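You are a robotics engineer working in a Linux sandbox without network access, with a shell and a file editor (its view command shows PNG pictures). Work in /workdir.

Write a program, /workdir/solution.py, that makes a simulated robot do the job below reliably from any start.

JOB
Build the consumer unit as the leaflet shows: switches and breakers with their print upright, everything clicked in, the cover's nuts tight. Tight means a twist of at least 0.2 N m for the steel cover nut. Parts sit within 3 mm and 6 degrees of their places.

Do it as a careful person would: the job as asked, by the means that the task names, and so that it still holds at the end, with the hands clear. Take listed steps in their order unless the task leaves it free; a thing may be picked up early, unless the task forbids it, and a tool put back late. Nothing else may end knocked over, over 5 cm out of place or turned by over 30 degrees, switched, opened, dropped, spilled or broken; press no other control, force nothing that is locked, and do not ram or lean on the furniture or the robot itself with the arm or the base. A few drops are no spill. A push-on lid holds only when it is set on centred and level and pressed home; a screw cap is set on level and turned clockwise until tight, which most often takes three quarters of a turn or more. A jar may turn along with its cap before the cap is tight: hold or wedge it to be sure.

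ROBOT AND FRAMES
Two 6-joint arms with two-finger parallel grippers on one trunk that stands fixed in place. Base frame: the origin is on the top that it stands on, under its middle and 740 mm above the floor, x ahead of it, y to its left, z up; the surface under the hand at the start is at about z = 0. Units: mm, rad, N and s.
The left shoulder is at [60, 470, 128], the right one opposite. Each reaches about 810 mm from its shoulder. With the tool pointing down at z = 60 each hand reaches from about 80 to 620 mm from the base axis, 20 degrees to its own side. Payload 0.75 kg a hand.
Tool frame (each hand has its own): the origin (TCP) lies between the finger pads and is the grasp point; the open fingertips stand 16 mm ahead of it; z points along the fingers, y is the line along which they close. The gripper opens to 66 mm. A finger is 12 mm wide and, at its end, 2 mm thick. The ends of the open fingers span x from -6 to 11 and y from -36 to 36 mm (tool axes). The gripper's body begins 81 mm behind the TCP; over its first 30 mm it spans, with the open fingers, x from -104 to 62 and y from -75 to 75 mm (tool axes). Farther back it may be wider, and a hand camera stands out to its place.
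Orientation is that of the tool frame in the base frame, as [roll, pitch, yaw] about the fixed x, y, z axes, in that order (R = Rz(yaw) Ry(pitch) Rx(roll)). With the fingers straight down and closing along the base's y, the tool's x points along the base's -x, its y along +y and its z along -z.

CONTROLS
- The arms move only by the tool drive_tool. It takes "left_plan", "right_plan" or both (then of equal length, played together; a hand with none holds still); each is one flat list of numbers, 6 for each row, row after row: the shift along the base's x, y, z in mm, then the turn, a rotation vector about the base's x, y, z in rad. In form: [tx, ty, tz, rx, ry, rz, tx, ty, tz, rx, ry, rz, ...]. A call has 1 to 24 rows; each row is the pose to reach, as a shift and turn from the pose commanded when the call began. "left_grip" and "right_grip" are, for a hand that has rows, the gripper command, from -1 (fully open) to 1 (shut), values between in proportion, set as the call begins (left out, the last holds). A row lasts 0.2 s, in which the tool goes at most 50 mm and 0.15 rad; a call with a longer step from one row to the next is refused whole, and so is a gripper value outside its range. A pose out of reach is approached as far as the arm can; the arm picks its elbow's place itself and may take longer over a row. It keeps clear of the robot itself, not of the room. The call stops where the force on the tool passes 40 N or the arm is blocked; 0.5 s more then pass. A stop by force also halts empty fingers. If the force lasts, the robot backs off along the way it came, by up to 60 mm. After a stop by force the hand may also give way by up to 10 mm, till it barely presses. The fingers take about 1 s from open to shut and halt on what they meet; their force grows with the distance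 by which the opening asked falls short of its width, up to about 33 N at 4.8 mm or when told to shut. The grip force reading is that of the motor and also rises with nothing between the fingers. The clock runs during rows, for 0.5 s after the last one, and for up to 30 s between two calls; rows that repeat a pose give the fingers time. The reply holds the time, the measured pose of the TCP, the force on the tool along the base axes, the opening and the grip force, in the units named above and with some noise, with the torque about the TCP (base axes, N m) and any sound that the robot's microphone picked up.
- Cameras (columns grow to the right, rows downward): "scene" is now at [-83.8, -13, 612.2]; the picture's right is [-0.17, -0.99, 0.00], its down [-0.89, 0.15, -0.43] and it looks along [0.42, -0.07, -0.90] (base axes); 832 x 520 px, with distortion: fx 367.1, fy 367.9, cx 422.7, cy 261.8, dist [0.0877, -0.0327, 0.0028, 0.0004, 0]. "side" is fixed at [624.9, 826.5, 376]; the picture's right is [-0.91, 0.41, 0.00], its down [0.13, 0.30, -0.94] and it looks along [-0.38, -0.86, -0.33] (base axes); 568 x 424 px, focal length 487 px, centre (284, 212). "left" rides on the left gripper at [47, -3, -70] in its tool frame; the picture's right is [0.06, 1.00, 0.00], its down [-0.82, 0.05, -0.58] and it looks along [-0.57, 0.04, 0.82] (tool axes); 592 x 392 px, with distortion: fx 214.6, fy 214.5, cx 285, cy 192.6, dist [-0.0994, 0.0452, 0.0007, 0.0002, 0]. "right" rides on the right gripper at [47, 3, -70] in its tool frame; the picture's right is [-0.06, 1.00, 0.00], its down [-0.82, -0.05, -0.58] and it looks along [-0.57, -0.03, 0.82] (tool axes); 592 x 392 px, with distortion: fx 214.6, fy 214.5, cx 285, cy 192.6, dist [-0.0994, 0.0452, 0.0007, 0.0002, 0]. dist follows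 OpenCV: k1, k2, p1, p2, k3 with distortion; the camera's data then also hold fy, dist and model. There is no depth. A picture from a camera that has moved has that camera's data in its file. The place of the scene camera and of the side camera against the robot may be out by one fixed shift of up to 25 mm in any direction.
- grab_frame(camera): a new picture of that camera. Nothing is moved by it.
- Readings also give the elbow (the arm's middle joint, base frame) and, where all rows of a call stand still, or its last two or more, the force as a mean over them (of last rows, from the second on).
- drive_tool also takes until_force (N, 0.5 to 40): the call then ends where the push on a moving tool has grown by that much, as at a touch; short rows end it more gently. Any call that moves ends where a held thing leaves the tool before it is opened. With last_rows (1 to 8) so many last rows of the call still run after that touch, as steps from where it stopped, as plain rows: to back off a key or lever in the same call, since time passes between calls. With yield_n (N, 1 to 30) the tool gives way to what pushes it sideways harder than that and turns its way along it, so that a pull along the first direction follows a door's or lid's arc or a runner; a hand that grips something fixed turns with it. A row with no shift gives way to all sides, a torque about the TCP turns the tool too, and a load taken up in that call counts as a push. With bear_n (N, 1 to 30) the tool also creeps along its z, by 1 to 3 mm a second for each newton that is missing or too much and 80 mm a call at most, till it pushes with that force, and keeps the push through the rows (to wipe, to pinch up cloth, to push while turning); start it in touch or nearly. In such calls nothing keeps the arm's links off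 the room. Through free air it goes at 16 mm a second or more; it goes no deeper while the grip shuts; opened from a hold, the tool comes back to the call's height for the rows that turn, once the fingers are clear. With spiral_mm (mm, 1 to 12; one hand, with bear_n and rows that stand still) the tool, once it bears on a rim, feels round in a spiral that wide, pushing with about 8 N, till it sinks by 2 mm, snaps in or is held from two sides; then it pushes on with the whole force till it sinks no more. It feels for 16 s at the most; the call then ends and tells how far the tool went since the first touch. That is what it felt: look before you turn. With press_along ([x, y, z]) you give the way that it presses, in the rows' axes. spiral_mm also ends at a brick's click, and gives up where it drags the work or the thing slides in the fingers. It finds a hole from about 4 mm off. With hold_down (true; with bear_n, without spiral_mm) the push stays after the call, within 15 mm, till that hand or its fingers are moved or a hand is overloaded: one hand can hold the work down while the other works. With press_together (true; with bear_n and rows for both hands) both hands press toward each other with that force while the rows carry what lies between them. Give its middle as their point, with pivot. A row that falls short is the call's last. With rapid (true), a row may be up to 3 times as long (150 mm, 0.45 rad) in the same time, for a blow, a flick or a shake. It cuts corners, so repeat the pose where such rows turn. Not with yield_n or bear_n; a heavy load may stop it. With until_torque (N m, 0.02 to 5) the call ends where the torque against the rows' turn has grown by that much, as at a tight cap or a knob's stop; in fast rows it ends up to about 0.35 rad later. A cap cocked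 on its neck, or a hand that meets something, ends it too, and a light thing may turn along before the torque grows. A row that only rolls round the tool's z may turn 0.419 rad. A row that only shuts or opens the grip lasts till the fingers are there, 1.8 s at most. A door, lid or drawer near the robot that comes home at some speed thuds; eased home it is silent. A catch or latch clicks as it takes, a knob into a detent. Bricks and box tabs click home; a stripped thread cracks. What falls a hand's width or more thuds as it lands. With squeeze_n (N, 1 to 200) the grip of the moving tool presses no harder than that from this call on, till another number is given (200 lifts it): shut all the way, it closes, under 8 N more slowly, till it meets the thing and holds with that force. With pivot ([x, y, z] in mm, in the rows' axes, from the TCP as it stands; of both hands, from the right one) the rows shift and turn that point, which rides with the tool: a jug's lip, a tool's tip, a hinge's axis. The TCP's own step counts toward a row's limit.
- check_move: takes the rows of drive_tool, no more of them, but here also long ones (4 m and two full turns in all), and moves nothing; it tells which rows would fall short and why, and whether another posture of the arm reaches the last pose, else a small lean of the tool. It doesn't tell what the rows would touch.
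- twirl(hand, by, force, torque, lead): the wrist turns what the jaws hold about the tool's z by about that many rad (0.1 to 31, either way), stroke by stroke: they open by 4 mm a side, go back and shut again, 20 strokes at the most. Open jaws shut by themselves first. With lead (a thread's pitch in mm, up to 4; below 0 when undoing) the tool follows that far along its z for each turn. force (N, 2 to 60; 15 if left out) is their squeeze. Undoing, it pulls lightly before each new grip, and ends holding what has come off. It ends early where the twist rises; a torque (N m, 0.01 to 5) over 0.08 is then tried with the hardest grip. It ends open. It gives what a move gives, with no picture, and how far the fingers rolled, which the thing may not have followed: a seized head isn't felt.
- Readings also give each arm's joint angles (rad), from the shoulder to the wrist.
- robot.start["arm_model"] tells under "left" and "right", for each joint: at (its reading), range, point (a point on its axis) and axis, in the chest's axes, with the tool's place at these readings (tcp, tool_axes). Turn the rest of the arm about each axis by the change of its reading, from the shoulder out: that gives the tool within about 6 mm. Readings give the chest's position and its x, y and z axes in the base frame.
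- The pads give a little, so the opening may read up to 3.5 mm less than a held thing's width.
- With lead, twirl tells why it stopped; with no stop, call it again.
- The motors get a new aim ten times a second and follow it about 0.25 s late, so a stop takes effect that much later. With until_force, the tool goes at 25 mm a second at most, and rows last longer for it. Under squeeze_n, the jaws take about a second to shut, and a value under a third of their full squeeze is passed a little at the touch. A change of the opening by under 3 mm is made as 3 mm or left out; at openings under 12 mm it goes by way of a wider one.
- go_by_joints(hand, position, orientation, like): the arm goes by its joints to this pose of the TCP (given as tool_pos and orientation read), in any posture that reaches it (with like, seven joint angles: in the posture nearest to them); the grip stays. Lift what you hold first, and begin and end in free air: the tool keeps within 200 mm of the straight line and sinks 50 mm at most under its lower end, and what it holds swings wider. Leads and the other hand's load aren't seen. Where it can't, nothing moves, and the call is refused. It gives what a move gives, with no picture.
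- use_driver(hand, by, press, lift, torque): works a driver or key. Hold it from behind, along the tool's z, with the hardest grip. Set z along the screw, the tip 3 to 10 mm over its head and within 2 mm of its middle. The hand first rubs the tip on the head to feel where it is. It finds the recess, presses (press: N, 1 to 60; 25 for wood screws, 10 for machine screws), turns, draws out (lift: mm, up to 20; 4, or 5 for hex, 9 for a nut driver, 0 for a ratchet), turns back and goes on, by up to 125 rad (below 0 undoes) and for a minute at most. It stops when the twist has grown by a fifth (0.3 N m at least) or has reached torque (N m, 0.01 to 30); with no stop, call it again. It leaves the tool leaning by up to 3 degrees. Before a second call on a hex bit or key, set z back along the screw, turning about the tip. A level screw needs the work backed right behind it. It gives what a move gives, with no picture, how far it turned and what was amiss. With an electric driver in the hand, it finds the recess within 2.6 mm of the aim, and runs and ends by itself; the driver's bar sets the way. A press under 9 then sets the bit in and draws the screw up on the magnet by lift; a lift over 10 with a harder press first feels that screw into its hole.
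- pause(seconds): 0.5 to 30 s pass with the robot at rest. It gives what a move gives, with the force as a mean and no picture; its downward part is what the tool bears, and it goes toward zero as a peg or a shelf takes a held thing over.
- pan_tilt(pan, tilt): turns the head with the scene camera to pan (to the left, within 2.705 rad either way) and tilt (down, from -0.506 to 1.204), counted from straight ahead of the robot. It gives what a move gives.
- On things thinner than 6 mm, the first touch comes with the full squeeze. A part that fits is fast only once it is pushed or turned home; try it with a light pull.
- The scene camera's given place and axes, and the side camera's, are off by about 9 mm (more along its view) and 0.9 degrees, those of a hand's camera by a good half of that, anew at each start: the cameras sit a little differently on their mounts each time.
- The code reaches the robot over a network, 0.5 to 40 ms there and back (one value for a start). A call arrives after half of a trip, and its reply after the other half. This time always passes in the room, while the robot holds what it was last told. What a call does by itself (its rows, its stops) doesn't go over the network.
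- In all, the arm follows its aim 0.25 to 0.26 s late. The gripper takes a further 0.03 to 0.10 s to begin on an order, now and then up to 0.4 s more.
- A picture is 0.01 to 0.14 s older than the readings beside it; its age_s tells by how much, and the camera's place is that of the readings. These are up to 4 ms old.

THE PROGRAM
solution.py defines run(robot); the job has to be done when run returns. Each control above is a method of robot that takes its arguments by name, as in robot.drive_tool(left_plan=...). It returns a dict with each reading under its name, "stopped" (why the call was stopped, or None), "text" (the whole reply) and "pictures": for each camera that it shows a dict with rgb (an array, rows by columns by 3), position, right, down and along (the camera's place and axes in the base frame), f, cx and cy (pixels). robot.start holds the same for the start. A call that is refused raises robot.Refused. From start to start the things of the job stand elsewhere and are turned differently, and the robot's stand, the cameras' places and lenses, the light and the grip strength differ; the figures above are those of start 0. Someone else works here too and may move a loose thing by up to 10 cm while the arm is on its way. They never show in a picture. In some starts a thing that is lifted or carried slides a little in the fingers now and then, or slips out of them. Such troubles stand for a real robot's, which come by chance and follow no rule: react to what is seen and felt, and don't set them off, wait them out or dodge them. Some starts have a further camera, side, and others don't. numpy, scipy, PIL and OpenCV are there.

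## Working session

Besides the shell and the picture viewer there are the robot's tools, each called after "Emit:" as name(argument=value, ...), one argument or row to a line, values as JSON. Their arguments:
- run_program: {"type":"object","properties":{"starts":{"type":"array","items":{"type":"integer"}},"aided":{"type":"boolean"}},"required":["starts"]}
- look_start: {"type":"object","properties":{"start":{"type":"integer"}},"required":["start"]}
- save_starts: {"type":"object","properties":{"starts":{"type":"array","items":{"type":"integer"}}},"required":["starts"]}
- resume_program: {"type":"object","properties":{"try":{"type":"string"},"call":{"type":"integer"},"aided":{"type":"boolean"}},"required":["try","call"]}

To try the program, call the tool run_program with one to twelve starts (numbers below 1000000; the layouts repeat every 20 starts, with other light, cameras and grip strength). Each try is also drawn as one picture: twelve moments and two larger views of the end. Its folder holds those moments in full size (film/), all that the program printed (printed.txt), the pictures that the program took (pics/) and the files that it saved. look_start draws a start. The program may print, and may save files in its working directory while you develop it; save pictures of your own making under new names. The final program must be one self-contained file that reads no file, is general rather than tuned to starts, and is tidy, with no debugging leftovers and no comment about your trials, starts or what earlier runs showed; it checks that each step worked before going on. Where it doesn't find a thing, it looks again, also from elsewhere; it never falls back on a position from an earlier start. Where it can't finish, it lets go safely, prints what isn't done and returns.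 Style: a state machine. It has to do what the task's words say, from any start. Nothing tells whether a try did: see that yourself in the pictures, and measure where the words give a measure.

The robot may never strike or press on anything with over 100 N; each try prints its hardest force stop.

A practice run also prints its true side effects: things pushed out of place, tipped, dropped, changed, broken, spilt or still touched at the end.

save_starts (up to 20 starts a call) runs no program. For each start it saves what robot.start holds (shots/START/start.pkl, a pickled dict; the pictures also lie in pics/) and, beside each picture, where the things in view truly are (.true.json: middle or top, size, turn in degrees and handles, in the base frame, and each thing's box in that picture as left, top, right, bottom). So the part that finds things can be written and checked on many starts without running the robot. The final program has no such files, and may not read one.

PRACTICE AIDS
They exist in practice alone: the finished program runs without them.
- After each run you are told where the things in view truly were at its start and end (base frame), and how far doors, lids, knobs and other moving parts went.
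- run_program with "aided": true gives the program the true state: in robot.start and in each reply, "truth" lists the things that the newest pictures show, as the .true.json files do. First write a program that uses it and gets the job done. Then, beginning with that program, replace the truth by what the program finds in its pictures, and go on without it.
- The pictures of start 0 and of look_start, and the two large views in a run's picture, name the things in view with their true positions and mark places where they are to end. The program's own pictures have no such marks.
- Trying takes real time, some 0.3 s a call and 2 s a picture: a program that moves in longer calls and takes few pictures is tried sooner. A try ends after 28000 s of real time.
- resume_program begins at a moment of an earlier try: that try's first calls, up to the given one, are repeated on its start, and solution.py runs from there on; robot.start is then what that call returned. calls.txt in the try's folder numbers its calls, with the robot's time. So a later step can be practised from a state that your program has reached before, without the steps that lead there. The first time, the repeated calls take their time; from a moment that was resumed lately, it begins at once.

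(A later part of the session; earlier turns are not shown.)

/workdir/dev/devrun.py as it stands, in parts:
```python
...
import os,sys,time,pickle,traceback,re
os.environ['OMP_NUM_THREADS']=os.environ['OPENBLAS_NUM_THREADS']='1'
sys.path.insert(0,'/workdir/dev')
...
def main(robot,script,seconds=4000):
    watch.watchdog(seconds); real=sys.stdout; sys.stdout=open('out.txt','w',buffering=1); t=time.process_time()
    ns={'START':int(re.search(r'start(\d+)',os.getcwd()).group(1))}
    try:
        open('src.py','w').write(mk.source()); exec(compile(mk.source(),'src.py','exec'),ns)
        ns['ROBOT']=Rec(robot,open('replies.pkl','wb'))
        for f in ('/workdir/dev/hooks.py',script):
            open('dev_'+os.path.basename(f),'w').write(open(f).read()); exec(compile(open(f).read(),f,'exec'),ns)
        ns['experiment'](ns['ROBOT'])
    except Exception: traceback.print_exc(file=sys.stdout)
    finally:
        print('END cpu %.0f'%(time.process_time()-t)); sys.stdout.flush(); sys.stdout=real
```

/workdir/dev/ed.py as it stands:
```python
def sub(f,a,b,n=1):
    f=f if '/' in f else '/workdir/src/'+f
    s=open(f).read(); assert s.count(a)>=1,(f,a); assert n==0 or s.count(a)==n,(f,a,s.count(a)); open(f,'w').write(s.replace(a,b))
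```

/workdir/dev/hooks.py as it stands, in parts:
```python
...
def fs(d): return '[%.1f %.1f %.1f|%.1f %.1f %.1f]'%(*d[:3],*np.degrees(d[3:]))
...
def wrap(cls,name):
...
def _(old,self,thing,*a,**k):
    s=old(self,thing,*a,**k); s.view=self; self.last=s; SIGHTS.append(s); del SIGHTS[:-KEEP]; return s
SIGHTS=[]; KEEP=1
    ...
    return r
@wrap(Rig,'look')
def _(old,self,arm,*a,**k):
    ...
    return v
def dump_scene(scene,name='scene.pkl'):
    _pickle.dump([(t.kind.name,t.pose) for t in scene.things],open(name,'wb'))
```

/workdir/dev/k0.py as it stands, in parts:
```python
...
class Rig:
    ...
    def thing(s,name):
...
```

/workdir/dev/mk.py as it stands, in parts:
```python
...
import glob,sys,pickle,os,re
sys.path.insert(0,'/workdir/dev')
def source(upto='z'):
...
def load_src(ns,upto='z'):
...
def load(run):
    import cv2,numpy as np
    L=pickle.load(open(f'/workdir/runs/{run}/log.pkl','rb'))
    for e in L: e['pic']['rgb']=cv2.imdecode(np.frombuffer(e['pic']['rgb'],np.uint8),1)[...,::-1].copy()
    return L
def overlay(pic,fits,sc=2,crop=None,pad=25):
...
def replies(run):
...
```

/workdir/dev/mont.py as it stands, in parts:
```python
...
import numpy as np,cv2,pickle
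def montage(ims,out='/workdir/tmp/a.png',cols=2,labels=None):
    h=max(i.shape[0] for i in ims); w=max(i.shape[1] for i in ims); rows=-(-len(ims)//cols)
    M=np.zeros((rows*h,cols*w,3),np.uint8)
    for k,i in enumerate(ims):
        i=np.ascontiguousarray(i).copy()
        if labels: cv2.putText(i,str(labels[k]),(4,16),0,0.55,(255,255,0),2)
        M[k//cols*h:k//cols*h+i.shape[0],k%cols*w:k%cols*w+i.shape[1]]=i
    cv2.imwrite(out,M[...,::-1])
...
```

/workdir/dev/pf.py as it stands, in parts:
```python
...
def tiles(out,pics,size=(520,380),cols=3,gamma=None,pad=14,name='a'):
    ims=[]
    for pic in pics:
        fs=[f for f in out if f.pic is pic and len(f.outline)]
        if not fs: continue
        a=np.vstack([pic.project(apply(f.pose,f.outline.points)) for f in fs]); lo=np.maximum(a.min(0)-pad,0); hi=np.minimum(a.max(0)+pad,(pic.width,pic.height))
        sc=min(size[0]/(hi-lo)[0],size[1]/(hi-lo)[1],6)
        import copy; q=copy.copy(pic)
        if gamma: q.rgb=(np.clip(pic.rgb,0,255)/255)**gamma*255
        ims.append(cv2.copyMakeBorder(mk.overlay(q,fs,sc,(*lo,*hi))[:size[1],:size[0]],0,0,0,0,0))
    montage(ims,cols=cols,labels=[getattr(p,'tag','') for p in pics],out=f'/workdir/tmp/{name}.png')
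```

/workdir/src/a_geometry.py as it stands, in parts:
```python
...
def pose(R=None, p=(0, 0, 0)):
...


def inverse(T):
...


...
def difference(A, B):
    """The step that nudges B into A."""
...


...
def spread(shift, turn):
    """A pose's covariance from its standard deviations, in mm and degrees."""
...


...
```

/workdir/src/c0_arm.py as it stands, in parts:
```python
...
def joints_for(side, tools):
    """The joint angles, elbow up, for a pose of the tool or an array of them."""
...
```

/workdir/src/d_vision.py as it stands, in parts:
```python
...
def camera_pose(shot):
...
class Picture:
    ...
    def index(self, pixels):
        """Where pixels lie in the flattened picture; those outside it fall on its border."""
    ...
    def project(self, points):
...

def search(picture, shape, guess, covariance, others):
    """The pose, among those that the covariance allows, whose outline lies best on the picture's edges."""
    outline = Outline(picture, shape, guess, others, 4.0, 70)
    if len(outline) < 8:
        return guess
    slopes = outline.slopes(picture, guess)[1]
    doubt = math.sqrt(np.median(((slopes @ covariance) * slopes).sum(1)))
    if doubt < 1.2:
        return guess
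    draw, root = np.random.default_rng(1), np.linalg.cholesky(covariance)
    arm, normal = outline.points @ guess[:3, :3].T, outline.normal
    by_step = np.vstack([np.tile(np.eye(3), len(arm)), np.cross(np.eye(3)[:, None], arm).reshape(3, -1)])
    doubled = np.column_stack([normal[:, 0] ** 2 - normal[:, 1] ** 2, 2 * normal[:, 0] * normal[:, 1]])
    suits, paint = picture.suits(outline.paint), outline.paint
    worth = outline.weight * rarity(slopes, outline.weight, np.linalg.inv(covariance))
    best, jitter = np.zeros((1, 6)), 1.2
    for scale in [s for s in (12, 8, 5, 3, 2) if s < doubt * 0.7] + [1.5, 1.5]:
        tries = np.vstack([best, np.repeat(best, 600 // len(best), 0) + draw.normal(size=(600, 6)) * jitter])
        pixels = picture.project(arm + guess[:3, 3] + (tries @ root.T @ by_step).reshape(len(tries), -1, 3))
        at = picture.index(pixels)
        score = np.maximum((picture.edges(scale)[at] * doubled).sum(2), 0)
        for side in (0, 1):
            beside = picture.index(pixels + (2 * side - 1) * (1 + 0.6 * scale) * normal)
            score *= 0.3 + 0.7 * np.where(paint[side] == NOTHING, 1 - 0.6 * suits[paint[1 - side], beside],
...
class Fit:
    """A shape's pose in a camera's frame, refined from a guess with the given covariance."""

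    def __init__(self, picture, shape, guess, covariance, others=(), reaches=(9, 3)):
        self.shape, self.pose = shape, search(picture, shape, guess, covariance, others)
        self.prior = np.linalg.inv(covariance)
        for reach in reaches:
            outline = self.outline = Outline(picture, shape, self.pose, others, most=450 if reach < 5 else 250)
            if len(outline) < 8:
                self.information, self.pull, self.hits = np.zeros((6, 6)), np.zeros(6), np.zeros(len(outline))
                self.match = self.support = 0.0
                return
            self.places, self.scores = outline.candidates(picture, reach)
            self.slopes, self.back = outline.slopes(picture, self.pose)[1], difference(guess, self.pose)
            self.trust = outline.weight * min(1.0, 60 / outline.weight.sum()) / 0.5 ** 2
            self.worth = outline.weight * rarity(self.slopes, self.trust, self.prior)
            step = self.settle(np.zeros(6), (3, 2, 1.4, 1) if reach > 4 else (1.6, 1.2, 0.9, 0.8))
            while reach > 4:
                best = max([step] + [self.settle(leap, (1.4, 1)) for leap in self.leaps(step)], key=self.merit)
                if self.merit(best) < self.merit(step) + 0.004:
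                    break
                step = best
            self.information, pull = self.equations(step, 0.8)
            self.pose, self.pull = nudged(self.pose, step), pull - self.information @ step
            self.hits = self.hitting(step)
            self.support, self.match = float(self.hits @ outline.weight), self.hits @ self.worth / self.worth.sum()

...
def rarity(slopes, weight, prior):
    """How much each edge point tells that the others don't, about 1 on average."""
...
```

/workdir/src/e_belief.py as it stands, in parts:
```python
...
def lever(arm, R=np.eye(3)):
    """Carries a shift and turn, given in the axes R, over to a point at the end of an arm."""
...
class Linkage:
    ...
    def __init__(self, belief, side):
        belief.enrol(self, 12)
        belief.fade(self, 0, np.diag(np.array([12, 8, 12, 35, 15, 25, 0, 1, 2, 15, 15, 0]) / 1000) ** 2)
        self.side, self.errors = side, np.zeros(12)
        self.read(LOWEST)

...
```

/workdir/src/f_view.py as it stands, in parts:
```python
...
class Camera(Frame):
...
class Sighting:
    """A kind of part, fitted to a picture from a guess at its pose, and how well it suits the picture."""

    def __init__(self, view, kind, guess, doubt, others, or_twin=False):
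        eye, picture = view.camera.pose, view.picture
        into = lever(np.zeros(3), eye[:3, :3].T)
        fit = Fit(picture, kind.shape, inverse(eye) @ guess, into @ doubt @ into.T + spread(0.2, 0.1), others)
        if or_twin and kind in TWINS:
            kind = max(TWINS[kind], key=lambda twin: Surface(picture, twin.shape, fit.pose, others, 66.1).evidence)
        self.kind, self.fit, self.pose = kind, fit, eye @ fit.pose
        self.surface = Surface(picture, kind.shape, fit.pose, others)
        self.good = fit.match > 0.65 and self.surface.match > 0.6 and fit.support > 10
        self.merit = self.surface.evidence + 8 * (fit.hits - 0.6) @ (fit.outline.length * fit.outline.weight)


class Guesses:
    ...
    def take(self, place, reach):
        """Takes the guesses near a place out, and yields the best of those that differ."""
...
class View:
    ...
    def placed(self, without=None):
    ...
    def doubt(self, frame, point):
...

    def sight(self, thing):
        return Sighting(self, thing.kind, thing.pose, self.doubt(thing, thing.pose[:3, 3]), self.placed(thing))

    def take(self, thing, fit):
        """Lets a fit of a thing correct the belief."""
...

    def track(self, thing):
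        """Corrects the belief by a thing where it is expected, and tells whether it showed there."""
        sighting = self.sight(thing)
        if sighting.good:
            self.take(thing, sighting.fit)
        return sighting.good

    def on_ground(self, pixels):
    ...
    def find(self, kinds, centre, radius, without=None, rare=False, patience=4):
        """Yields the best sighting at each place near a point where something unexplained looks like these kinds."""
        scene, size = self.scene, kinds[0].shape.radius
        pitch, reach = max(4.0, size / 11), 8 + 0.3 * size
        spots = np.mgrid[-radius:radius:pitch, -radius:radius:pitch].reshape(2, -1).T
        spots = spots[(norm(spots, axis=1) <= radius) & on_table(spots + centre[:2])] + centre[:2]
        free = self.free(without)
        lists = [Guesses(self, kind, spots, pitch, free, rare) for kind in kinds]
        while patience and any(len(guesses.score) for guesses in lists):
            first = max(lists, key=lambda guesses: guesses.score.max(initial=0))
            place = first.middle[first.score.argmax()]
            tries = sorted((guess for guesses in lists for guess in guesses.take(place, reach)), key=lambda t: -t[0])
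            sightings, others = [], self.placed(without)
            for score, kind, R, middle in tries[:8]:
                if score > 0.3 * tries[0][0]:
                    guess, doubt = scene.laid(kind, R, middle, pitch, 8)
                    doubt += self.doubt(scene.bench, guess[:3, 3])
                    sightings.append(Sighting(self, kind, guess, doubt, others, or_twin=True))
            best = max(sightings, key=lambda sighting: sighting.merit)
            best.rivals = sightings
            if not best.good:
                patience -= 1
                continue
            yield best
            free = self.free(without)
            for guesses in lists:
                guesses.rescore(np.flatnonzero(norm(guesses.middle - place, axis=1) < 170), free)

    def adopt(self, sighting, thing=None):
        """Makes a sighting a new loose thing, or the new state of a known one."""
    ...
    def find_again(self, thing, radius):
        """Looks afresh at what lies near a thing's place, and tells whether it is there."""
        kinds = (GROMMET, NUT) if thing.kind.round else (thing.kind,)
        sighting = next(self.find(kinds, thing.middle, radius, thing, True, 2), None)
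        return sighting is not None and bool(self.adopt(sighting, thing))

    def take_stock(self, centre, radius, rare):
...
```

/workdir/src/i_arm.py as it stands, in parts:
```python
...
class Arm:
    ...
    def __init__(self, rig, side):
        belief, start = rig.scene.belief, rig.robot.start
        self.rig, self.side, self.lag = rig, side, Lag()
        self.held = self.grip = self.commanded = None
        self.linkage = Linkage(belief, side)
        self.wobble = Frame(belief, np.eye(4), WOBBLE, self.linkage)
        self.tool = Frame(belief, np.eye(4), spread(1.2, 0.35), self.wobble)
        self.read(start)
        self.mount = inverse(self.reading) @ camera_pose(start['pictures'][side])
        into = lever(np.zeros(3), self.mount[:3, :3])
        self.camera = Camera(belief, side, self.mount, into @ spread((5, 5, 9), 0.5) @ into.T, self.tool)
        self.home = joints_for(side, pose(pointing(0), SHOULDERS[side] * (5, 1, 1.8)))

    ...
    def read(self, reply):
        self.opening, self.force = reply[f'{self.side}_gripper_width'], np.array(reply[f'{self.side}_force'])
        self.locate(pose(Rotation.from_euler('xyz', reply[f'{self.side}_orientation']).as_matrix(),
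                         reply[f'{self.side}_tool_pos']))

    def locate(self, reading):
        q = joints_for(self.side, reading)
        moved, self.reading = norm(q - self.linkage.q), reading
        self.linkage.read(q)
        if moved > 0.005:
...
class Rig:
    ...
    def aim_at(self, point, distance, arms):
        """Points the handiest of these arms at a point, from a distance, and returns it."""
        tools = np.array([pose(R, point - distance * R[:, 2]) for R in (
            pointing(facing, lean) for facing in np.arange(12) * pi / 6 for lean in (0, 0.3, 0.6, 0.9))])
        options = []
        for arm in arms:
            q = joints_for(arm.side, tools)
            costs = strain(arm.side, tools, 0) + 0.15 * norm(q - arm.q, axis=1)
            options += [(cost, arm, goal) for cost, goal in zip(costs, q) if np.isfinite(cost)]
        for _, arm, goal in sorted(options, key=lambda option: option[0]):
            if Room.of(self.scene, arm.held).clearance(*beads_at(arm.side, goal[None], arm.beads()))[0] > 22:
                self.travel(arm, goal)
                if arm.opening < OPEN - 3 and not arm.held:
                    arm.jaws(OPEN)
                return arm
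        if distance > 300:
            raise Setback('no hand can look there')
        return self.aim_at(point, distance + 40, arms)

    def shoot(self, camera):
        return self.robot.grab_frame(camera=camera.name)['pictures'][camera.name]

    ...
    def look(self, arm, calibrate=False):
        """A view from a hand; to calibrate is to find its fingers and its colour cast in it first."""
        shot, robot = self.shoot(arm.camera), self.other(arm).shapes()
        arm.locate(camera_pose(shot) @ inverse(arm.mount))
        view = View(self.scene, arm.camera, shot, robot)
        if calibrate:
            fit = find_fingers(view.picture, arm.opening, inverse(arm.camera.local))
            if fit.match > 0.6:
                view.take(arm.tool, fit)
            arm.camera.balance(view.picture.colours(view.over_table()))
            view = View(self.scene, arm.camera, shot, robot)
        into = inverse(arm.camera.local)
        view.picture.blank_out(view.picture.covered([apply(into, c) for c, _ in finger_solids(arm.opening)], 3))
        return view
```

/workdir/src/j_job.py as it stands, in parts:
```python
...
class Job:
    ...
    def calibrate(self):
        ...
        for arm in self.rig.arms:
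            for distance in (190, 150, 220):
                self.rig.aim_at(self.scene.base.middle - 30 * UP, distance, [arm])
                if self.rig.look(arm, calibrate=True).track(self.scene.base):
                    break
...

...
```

```bash
cd /workdir; cat > dev/replay.py <<'E'
"""offline replay of a dev run: ns=replay(run, upto=call) runs the present src on the recorded replies"""
import os,sys,pickle,re,glob,traceback
os.environ['OMP_NUM_THREADS']=os.environ['OPENBLAS_NUM_THREADS']='1'
sys.path.insert(0,'/workdir/dev')
import mk,devrun,cv2,numpy as np
class Done(BaseException): pass
class Tape:
    class Refused(Exception): pass
    def __init__(s,run,upto,loose):
        s.run=run; s.R=mk.replies(run); s.i=0; s.n=0; s.upto=upto; s.start=s.R[0][2]; s.loose=loose
    def __getattr__(s,name):
        def call(**a):
            if s.i+1>=len(s.R) or s.n>=s.upto: raise Done()
            n,b,r=s.R[s.i+1]
            if s.loose and name!='grab_frame':
                if n=='grab_frame': return dict(s.last,text='')
            while s.loose and name=='grab_frame' and n!=name:
                s.i+=1; s.n+='refused' not in r
                if 'refused' not in r:
                    s.last=r
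                    for arm in s.arms(): arm.read(r)
                if s.i+1>=len(s.R): raise Done()
                n,b,r=s.R[s.i+1]
            if n!=name or a.get('camera')!=b.get('camera'): print('DIVERGED at',s.n+1,name,a.get('camera'),'vs',n,b.get('camera')); raise Done()
            s.i+=1
            if 'refused' in r: raise s.Refused(r['refused'])
            s.n+=1; s.last=r if 't' in r else getattr(s,'last',None)
            r=dict(r,pictures={c:dict(p,rgb=cv2.imread(f'/workdir/runs/{s.run}/pics/{s.n:03d}_{c}.png')[...,::-1].copy()) for c,p in r['pictures'].items()})
            return r
        return call
def replay(run,upto=10**6,old=False,keep=60,quiet=0,script=None,pre=None,loose=True):
    d=f'/workdir/runs/{run}'; ns={'START':int(re.search(r'start(\d+)',run).group(1))}; os.chdir('/workdir/tmp')
    if old: exec(compile(open(d+'/src.py').read(),d+'/src.py','exec'),ns)
    else: mk.load_src(ns)
    tape=Tape(run,upto,loose); ns['ROBOT']=rec=devrun.Rec(tape,None)
    class Count:
        def __get__(s,o,t): return tape.n
        def __set__(s,o,v): pass
    rec.__class__=type('R',(devrun.Rec,),{'n':Count()})
    if pre: pre(ns)
    exec(open('/workdir/dev/hooks.py').read(),ns); ns['KEEP']=keep
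    init=ns['Job'].__init__
    def grab(self,*a): init(self,*a); ns['JOB']=self
    ns['Job'].__init__=grab; tape.arms=lambda: ns['JOB'].rig.arms
    f=script or [f for f in glob.glob(d+'/dev_x*.py')][0]; exec(compile(open(f).read(),f,'exec'),ns)
    import builtins
    ns['print']=lambda *a,**k: builtins.print(*a,**k) if tape.n>=quiet else None
    try: ns['experiment'](rec)
    except Done: pass
    os.chdir('/workdir'); return ns
def draw(ns,sights,size=(520,380),cols=3,pad=20,gamma=None):
    from mont import montage
    ims=[];L=[]
    for s in sights:
        pic=s.view.picture; f=s.fit
        a=pic.project(ns['apply'](f.pose,f.shape.hull)); lo=np.clip(a.min(0)-pad,0,(pic.width-30,pic.height-30)); hi=np.clip(a.max(0)+pad,lo+30,(pic.width,pic.height))
        sc=min(size[0]/(hi-lo)[0],size[1]/(hi-lo)[1],6)
        import copy; q=copy.copy(pic)
        if gamma: q.rgb=(np.clip(pic.rgb,0,255)/255)**gamma*255
        ims.append(mk.overlay(q,[f],sc,(*lo,*hi))[:size[1],:size[0]]); L.append('%s %s m%.2f'%(getattr(s,'n',''),s.kind.name[:6],f.match))
    montage(ims,cols=cols,labels=L,out='/workdir/tmp/a.png')
E
python3 - <<'E'
import sys; sys.path.insert(0,'/workdir/dev')
from ed import sub
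sub('i_arm.py','''        arm.locate(camera_pose(shot) @ inverse(arm.mount))
''','')
sub('i_arm.py','''        self.locate(pose(Rotation.from_euler('xyz', reply[f'{self.side}_orientation']).as_matrix(),
                         reply[f'{self.side}_tool_pos']))

    def locate(self, reading):
        q = joints_for(self.side, reading)
        moved, self.reading = norm(q - self.linkage.q), reading
''','''        self.reading = pose(Rotation.from_euler('xyz', reply[f'{self.side}_orientation']).as_matrix(),
                            reply[f'{self.side}_tool_pos'])
        q = joints_for(self.side, self.reading)
        moved = norm(q - self.linkage.q)
''')
sub('i_arm.py','''        self.mount = inverse(self.reading) @ camera_pose(start['pictures'][side])
        into = lever(np.zeros(3), self.mount[:3, :3])
        self.camera = Camera(belief, side, self.mount,''','''        mount = inverse(self.reading) @ camera_pose(start['pictures'][side])
        into = lever(np.zeros(3), mount[:3, :3])
        self.camera = Camera(belief, side, mount,''')
s=open('dev/hooks.py').read(); a=s.index("@wrap(Rig,'look')"); b=s.index('def dump_scene')
s=s[:a]+s[b:]; s=s.replace('s.view=self;','s.view=self; s.n=ROBOT.n;')
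s+='''_ff=find_fingers
def find_fingers(picture,opening,guess):
    f=_ff(picture,opening,guess); print('   fingers m%.2f'%f.match,fs(difference(f.pose,guess))); return f
'''
open('dev/hooks.py','w').write(s)
E
timeout 200 python3 - <<'E'
import sys; sys.path.insert(0,'/workdir/dev')
from replay import *
ns=replay('011_start0',12,quiet=5); draw(ns,[s for s in ns['SIGHTS'] if s.n>4][:2],(790,520),2)
E
```

```text
[ WARN:0@1.372] global loadsave.cpp:275 findDecoder imread_('/workdir/runs/011_start0/pics/004_scene.png'): can't open/read file: check file path/integrity
Traceback (most recent call last):
  File "<stdin>", line 3, in <module>
  File "/workdir/dev/replay.py", line 48, in replay
    try: ns['experiment'](rec)
         ~~~~~~~~~~~~~~~~^^^^^
  File "/workdir/runs/011_start0/dev_x_survey.py", line 3, in experiment
    job.spent['prepare']=1; job.prepare(); job.calibrate()
                            ~~~~~~~~~~~^^
  File "<string>", line 17, in new
  File "<string>", line 24, in _
  File "/workdir/src/j_job.py", line 42, in prepare
    view = self.rig.overview(*HEAD_AIMS[(self.spent['prepare'] - 1) % len(HEAD_AIMS)])
  File "/workdir/src/i_arm.py", line 234, in overview
    shot, robot = self.shoot(self.head), [shape for arm in self.arms for shape in arm.shapes()]
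                  ~~~~~~~~~~^^^^^^^^^^^
  File "/workdir/src/i_arm.py", line 229, in shoot
    return self.robot.grab_frame(camera=camera.name)['pictures'][camera.name]
           ~~~~~~~~~~~~~~~~~~~~~^^^^^^^^^^^^^^^^^^^^
  File "/workdir/dev/devrun.py", line 15, in call
    try: r=getattr(s._r,name)(**a)
           ~~~~~~~~~~~~~~~~~~^^^^^
  File "/workdir/dev/replay.py", line 28, in call
    r=dict(r,pictures={c:dict(p,rgb=cv2.imread(f'/workdir/runs/{s.run}/pics/{s.n:03d}_{c}.png')[...,::-1].copy()) for c,p in r['pictures'].items()})
                                    ~~~~~~~~~~~~~~~~~~~~~~~~~~~~~~~~~~~~~~~~~~~~~~~~~~~~~~~~~~~^^^^^^^^^^
TypeError: 'NoneType' object is not subscriptable
```

View /workdir/tmp/a.png

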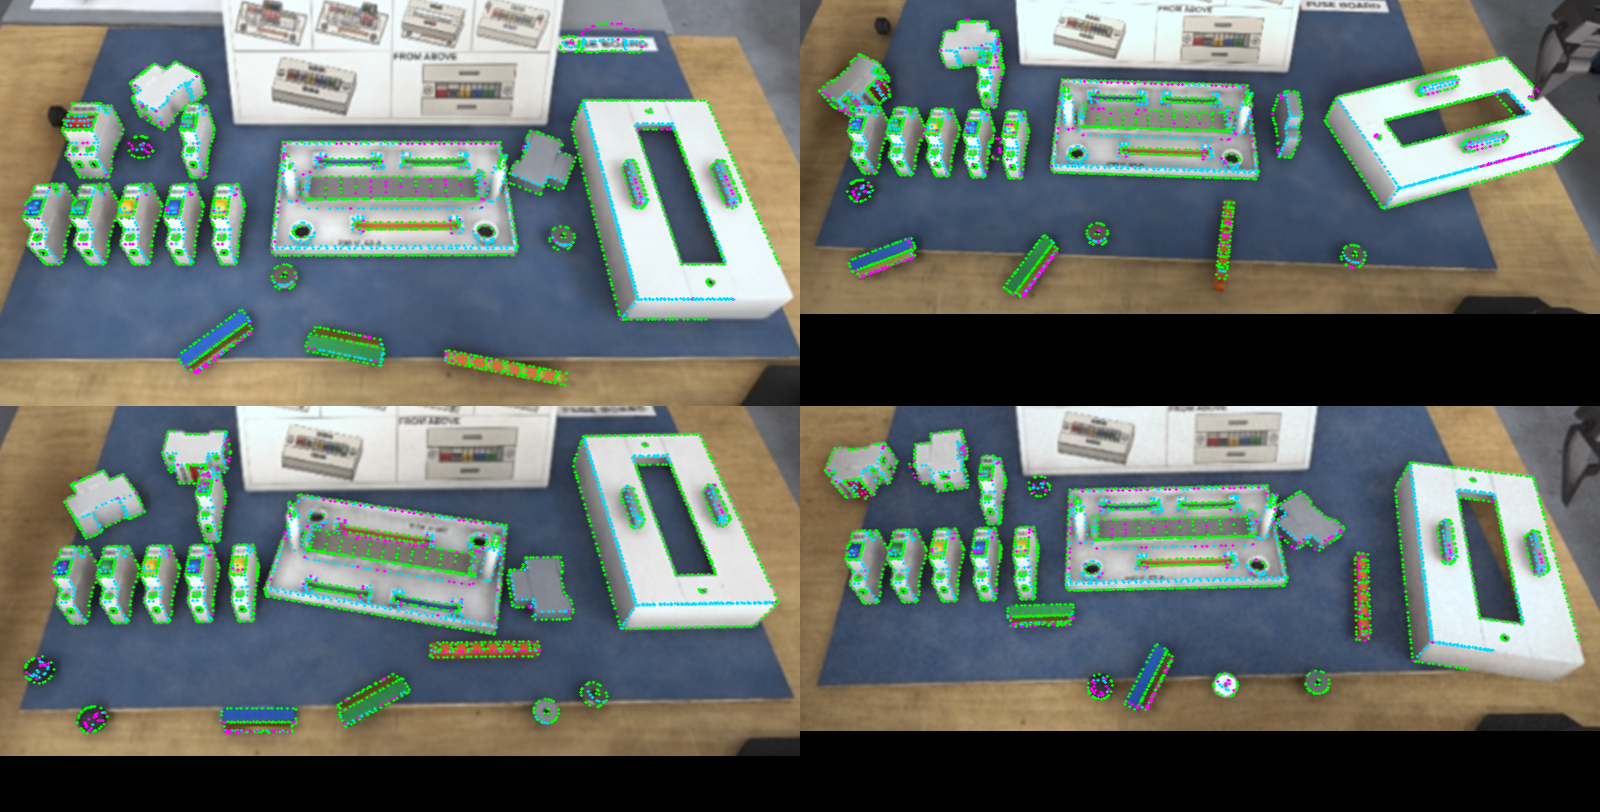

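```bash
cd /workdir; ls runs/011_start0 runs/011_start0/pics | head -60 | tr '\n' ' '; head -12 runs/011_start0/calls.txt
```

```text
runs/011_start0: calls.txt dev_hooks.py dev_x_survey.py film film.png out.txt pics printed.txt replies.pkl scene.pkl solution.py src.py  runs/011_start0/pics: 000_left.json 000_left.png 000_right.json 000_right.png 000_scene.json 000_scene.png 000_side.json 000_side.png 005_scene.json 005_scene.png 008_left.json 008_left.png 012_right.json 012_right.png 016_left.json 016_left.png 018_left.json 018_left.png 021_left.json 021_left.png 023_left.json 023_left.png 025_left.json 025_left.png 028_left.json 028_left.png 030_left.json 030_left.png 033_left.json 033_left.png 035_left.json 035_left.png 037_left.json 037_left.png 040_left.json 040_left.png 042_left.json 042_left.png 046_right.json 046_right.png 049_right.json 049_right.png 051_right.json 051_right.png 1 2.8 s go_by_joints
2 5.4 s go_by_joints
3 6.5 s pan_tilt
4 6.5 s grab_frame
5 17.4 s drive_tool
6 17.5 s grab_frame
7 21.9 s drive_tool
8 25.5 s drive_tool
9 25.5 s grab_frame
10 29.6 s drive_tool
11 31.8 s drive_tool
12 31.8 s grab_frame
```

```bash
cd /workdir; python3 - <<'E'
import sys; sys.path.insert(0,'/workdir/dev')
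from ed import sub
sub('dev/replay.py',"""cv2.imread(f'/workdir/runs/{s.run}/pics/{s.n:03d}_{c}.png')""","""cv2.imread(s.files.pop(0))""")
sub('dev/replay.py',"s.loose=loose\n","s.loose=loose\n        s.files=sorted((f for f in glob.glob(f'/workdir/runs/{run}/pics/*.png') if '/000_' not in f),key=lambda f:int(os.path.basename(f).split('_')[0]))\n")
E
timeout 200 python3 - <<'E'
import sys; sys.path.insert(0,'/workdir/dev')
from replay import *
ns=replay('011_start0',12,quiet=5); draw(ns,[s for s in ns['SIGHTS'] if s.n>4][:2],(790,520),2)
E
```

```text
   fingers m0.96 [2.5 -5.7 0.9|-0.1 -0.3 -0.4]
   track #6 base m0.71 c0.94 n458 [18.1 3.6 9.3|-2.5 -4.6 5.1] err[-2.7 14.3 -0.5] tilt 0/0
   fingers m0.94 [-6.0 -1.2 -1.2|0.2 -0.4 0.4]
   track #9 base m0.90 c0.96 n517 [14.9 12.9 1.2|2.8 -2.2 4.0] err[-2.3 11.9 -0.5] tilt 0/0
== inspect  #9 t26 blue breaker
   adopt #12 blue breaker m0.95 c0.86 n214 [307.4 351.8  46.0] err[-2.6 -2.2 -0.0] tilt 0/0
   track #12 main swi m0.88 c0.90 n171 [15.6 5.7 1.8|0.3 -0.5 -0.6] err[2.6 7.2 0.3] tilt 0/0
   track #12 yellow b m0.97 c0.90 n65 [3.0 1.1 0.4|0.2 -0.5 -0.3] err[3.2 6.1 0.1] tilt 0/0
   track #12 green br m0.93 c0.91 n147 [1.1 0.1 -0.6|0.3 0.4 -0.4] err[3.2 5.6 0.0] tilt 0/0
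== inspect  #12 t32 main switch
```

View /workdir/tmp/a.png

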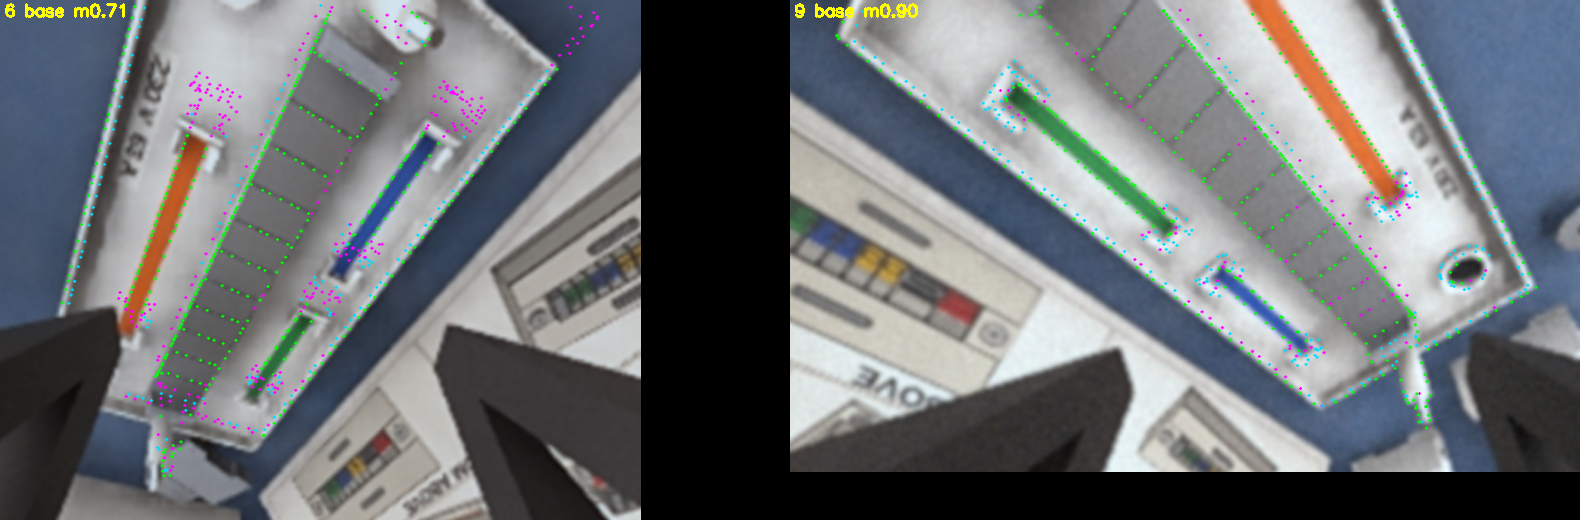

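```bash
cd /workdir; python3 - <<'E'
import sys; sys.path.insert(0,'/workdir/dev')
from ed import sub
sub('d_vision.py','def search(picture, shape, guess, covariance, others):','def search(picture, shape, guess, covariance, others, seed):')
sub('d_vision.py','np.random.default_rng(1), np.linalg','np.random.default_rng(seed), np.linalg')
sub('d_vision.py','''    worth = outline.weight * rarity(slopes, outline.weight, np.linalg.inv(covariance))
''','''    worth = outline.weight * ~outline.drawn
    worth *= rarity(slopes, worth, np.linalg.inv(covariance))
''')
sub('d_vision.py','''others=(), reaches=(9, 3)):
        self.shape, self.pose = shape, search(picture, shape, guess, covariance, others)
        self.prior = np.linalg.inv(covariance)
        for reach in reaches:''','''others=(), seed=0):
        self.shape, self.pose = shape, search(picture, shape, guess, covariance, others, seed)
        self.prior, self.searched = np.linalg.inv(covariance), self.pose is not guess
        for reach in (9, 3):''')
sub('f_view.py','''others, or_twin=False):
        eye, picture = view.camera.pose, view.picture
        into = lever(np.zeros(3), eye[:3, :3].T)
        fit = Fit(picture, kind.shape, inverse(eye) @ guess, into @ doubt @ into.T + spread(0.2, 0.1), others)
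''','''others, or_twin=False, tries=1):
        eye, picture, fits = view.camera.pose, view.picture, []
        into = lever(np.zeros(3), eye[:3, :3].T)
        for seed in range(tries):
            fits.append(Fit(picture, kind.shape, inverse(eye) @ guess, into @ doubt @ into.T + spread(0.2, 0.1), others, seed))
            if fits[-1].match > 0.88 or not fits[-1].searched:
                break
        fit = max(fits, key=lambda fit: fit.match)
''')
sub('f_view.py','''    def sight(self, thing):
        return Sighting(self, thing.kind, thing.pose, self.doubt(thing, thing.pose[:3, 3]), self.placed(thing))
''','''    def sight(self, thing, or_twin=False):
        return Sighting(self, thing.kind, thing.pose, self.doubt(thing, thing.pose[:3, 3]), self.placed(thing), or_twin, 3)
''')
sub('f_view.py','''    def track(self, thing):
        """Corrects the belief by a thing where it is expected, and tells whether it showed there."""
        sighting = self.sight(thing)
        if sighting.good:
            self.take(thing, sighting.fit)
        return sighting.good
''','''    def track(self, thing, least=0.72):
        """Corrects the belief by a thing where it is expected, and tells whether it showed there."""
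        sighting = self.sight(thing)
        if seen := sighting.good and sighting.fit.match > least:
            self.take(thing, sighting.fit)
        return seen
''')
sub('f_view.py','''        sighting = next(self.find(kinds, thing.middle, radius, thing, True, 2), None)
        return sighting is not None and bool(self.adopt(sighting, thing))
''','''        sightings = [self.sight(thing, True), *itertools.islice(self.find(kinds, thing.middle, radius, thing, True, 2), 1)]
        best = max(sightings, key=lambda sighting: (sighting.good, sighting.merit))
        return best.good and bool(self.adopt(best, thing))
''')
sub('f_view.py','''            best.rivals = sightings
''','')
sub('i_arm.py','point - distance * R[:, 2])','point - R @ (-0.2 * distance, 0, distance))')
sub('j_job.py','.track(self.scene.base):','.track(self.scene.base, 0.8):')
E
timeout 200 python3 - <<'E'
import sys; sys.path.insert(0,'/workdir/dev')
from replay import *
ns=replay('011_start0',quiet=5); draw(ns,[s for s in ns['SIGHTS'] if s.n>4 and s.fit.match<.85][-12:],(390,290),4)
E
```

```text
   fingers m0.96 [2.5 -5.7 0.9|-0.1 -0.3 -0.4]
   track #6 base m0.93 c0.97 n550 [36.0 5.9 13.1|-2.2 -5.5 4.9] err[-0.9  3.1 -0.5] tilt 0/0
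   fingers m0.94 [-6.0 -1.2 -1.2|0.2 -0.4 0.4]
   track #9 base m0.90 c0.96 n517 [4.0 10.8 0.8|2.8 -2.1 4.1] err[ 0.9  5.2 -0.5] tilt 0/0
== inspect  #9 t26 blue breaker
   adopt #12 blue breaker m0.95 c0.86 n217 [303.6 357.6  45.9] err[-6.4  3.6 -0.1] tilt 0/0
   track #12 yellow b m0.97 c0.91 n64 [1.8 -1.8 0.3|0.5 -0.5 -0.6] err[-4.1  4.4 -0.0] tilt 0/0
   track #12 green br m0.94 c0.90 n146 [0.2 -0.3 -0.5|0.0 0.2 -0.5] err[-4.5  4.1 -0.0] tilt 0/0
== inspect  #12 t32 main switch
   adopt #14 main switch m0.97 c0.94 n255 [429.1 348.1  45.9] err[-5.9  7.1 -0.1] tilt 1/0
   track #14 main swi m0.88 c0.95 n121 [0.0 0.7 -0.0|-0.6 0.1 -0.0] err[ 92.1 -52.7 -19.3] tilt 90/0
   track #14 grommet m0.89 c0.92 n42 [0.4 0.6 -0.5|0.1 -0.1 1.3] err[-4.9  6.6 -0.6] tilt 0/0
== inspect  #14 t34 green breaker
   adopt #16 green breaker m0.96 c0.86 n181 [304.6 307.1  46.0] err[-6.4  3.1 -0.0] tilt 0/0
   track #16 yellow b m0.95 c0.87 n177 [1.1 -0.6 0.0|-0.1 0.2 -0.1] err[-5.2  3.7  0.1] tilt 0/0
   track #16 blue bre m0.98 c0.90 n80 [0.3 0.2 0.6|-0.3 -0.3 0.3] err[-4.4  4.0  0.1] tilt 1/0
   track #16 blue bre m0.96 c0.90 n250 [0.9 0.3 -0.9|0.3 -1.1 -0.0] err[-7.8  4.8 -0.1] tilt 0/0
== inspect  #16 t37 grommet
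   adopt #18 grommet m0.90 c0.94 n55 [430.1 296.3  19.5] err[-5.9  7.3 -0.5] tilt 0/0
   track #18 main swi m0.96 c0.93 n399 [0.7 -0.6 -0.7|0.1 -1.2 -0.1] err[-7.1  7.5 -0.0] tilt 0/0
   track #18 main swi m0.87 c0.98 n133 [0.3 0.4 -0.0|-0.2 -0.2 0.1] err[ 90.6 -52.0 -19.1] tilt 90/0
   track #18 green br m0.96 c0.94 n106 [0.1 0.2 -0.4|0.3 0.1 -0.2] err[-5.1  7.2 -0.0] tilt 0/0
== inspect  #18 t40 main switch
   adopt #20 trip switch m0.91 c0.96 n199 [524.6 289.1  26.6] err[-6.4  9.1 -0.4] tilt 90/90
   LOST  #20 main swi m0.00 c0.00 n0 [0.0 0.0 0.0|0.0 0.0 0.0] err[-7.4  7.6 -0.0] tilt 0/0
   track #20 green br m0.95 c0.95 n274 [0.6 -0.6 -0.0|-0.0 0.4 0.3] err[-5.2  6.9 -0.0] tilt 0/0
== inspect  #20 t42 yellow breaker
   adopt #22 yellow breaker m0.96 c0.82 n201 [306.3 257.4  46.0] err[-5.7  3.4 -0.0] tilt 0/0
   track #22 green br m0.93 c0.86 n192 [1.8 0.8 -0.6|0.3 -1.2 -0.1] err[-6.9  4.5 -0.0] tilt 0/0
   track #22 blue bre m0.95 c0.89 n165 [-0.4 0.0 -0.5|0.1 0.6 -0.1] err[-5.2  4.2  0.1] tilt 0/0
   track #22 yellow b m0.92 c0.89 n92 [0.4 0.6 -0.5|0.0 0.5 0.2] err[-4.6  3.4 -0.0] tilt 0/0
   track #22 blue bre m0.96 c0.99 n37 [-0.1 -0.1 -0.0|-0.1 0.0 0.0] err[-8.6  4.7 -0.1] tilt 0/0
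== inspect  #22 t45 green breaker
   adopt #24 green breaker m0.97 c0.89 n204 [431.6 217.8  46.0] err[-6.4  6.8 -0.0] tilt 0/0
   track #24 trip swi m0.95 c0.99 n212 [-0.2 -0.3 -0.5|-0.1 0.1 0.1] err[-6.5  9.1 -0.4] tilt 90/90
   track #24 blue bre m0.93 c0.87 n175 [0.2 0.0 -0.1|0.2 0.0 0.1] err[-6.0  4.2  0.1] tilt 0/0
   track #24 grommet m0.80 c0.94 n34 [0.5 -0.3 -0.4|-0.0 -0.4 -1.4] err[-6.4  7.4 -0.6] tilt 0/0
== inspect  #24 t48 blue breaker
   adopt #26 blue breaker m0.97 c0.80 n207 [306.8 207.9  46.0] err[-6.2  3.9  0.0] tilt 0/0
   track #26 yellow b m0.95 c0.84 n195 [0.6 -0.0 -0.6|0.1 -0.8 -0.1] err[-7.1  4.6  0.0] tilt 0/0
   track #26 green br m0.98 c0.99 n28 [-0.3 -0.3 0.4|-0.0 -0.2 0.2] err[-8.0  4.7  0.1] tilt 1/0
   track #26 green br m0.98 c0.88 n28 [-0.0 0.3 0.3|0.1 0.0 0.0] err[-6.1  7.3  0.1] tilt 0/0
   track #26 yellow b m0.95 c0.86 n179 [-0.4 -0.2 -0.3|0.0 0.4 -0.2] err[-5.1  3.5  0.0] tilt 0/0
== inspect  #26 t50 yellow breaker
   adopt #28 yellow breaker m0.96 c0.77 n208 [308.3 157.6  46.0] err[-5.7  3.6 -0.0] tilt 0/0
   track #28 base m0.91 c0.95 n477 [0.4 -0.5 1.0|-0.1 -0.2 0.2] err[-0.4  4.6 -0.3] tilt 0/0
   track #28 yellow b m1.00 c0.99 n26 [0.2 -0.8 -0.1|-0.1 -0.1 0.1] err[-7.2  4.6 -0.1] tilt 0/0
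   track #28 blue bre m0.94 c0.84 n188 [-0.3 0.5 -0.6|0.2 -0.1 0.1] err[-5.9  4.3 -0.1] tilt 1/0
== inspect  #28 t52 neutral bar
   adopt #30 neutral bar m0.85 c0.89 n103 [170.0 150.2  14.5] err[-5.0  1.2 -0.5] tilt 92/90
== inspect  #30 t54 earth bar
   adopt #32 nut m0.93 c0.89 n48 [247.4  88.3  14.5] 
== inspect  #32 t57 busbar
== inspect  #34 t59 blanking module
   adopt #37 blanking module m0.87 c0.97 n37 [ 430.5 -221.7   17.3] err[10.5  5.3 -0.7] tilt 90/90
   track #37 base m0.88 c0.97 n489 [-2.5 0.9 2.3|0.7 0.0 0.5] err[-1.7  4.0 -0.2] tilt 0/0
   track #37 cover m1.00 c1.00 n44 [-2.1 -1.6 1.2|-0.2 -0.1 -0.5] err[ 1.3  2.2 -0.0] tilt 0/0
== inspect  #37 t66 cover
   adopt #39 cover m0.91 c0.99 n195 [ 351.9 -359.1   43.0] err[-1.1  0.9  0.0] tilt 1/0
missing {'busbar': 1, 'earth bar': 1, 'grommet': 1, 'nut': 1}
left lag [[7.36, -7.91, 8.3, -2.13, -14.09, 6.38], [1.0, 1.72, 0.47, 1.0, 0.96, 1.0], [1.17, 1.23, 1.0, 1.61, 1.75, 0.99]] errors [-7.6  1.8 -0.3 58.3 53.2 48.9  0.0  0.5  0.2  1.1  0.4  0.0] gains [0.89, 1.0, 1.07]
right lag [[-4.49, 1.94, -0.07, 2.14, -2.18, -1.79], [1.0, 1.28, 0.97, 1.0, 1.14, 1.0], [0.28, 0.87, 0.38, 1.17, 0.92, 1.56]] errors [-12.0  -2.5  -1.2  50.7  12.7  44.2   0.0   0.3  -0.1   0.0  -4.1   0.0] gains [0.97, 1.0, 1.01]
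```

View /workdir/tmp/a.png

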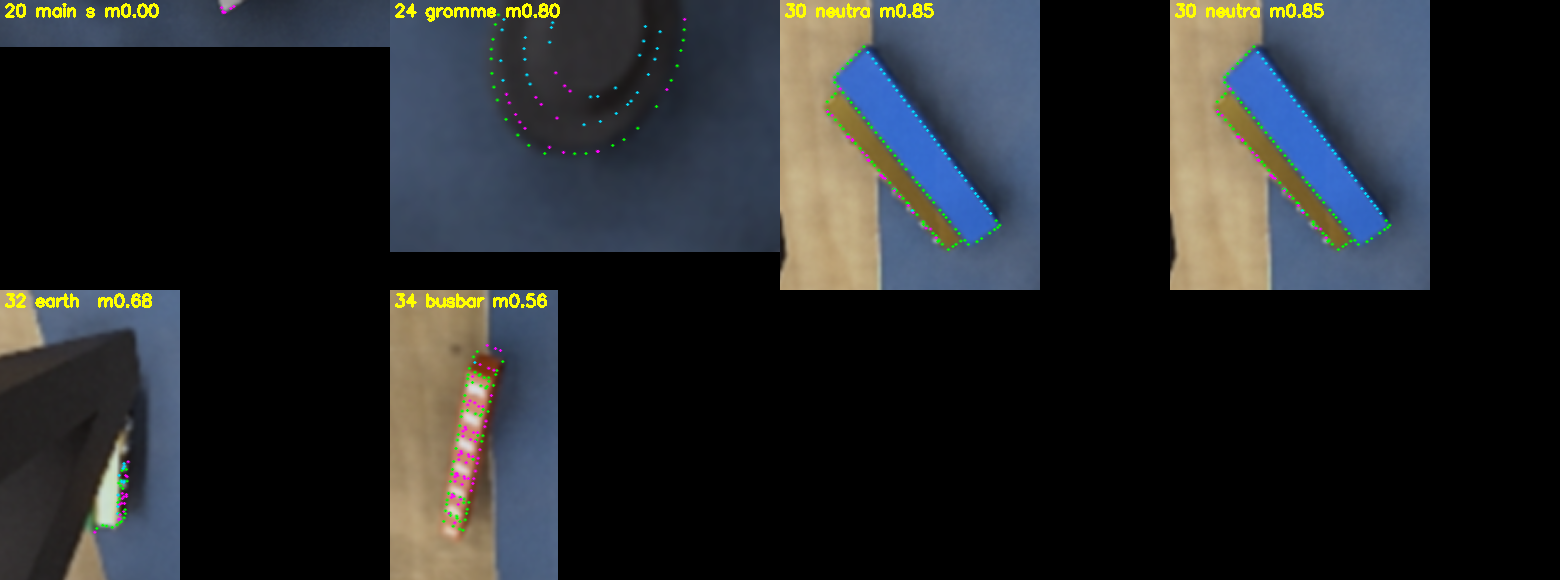

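```bash
cd /workdir; python3 - <<'E'
import sys; sys.path.insert(0,'/workdir/dev')
from ed import sub
sub('e_belief.py','[12, 8, 12, 35, 15, 25, 0, 1, 2, 15, 15, 0]','[12, 8, 12, 45, 30, 40, 0, 1, 2, 15, 15, 0]')
E
```

```text
(no output)
```

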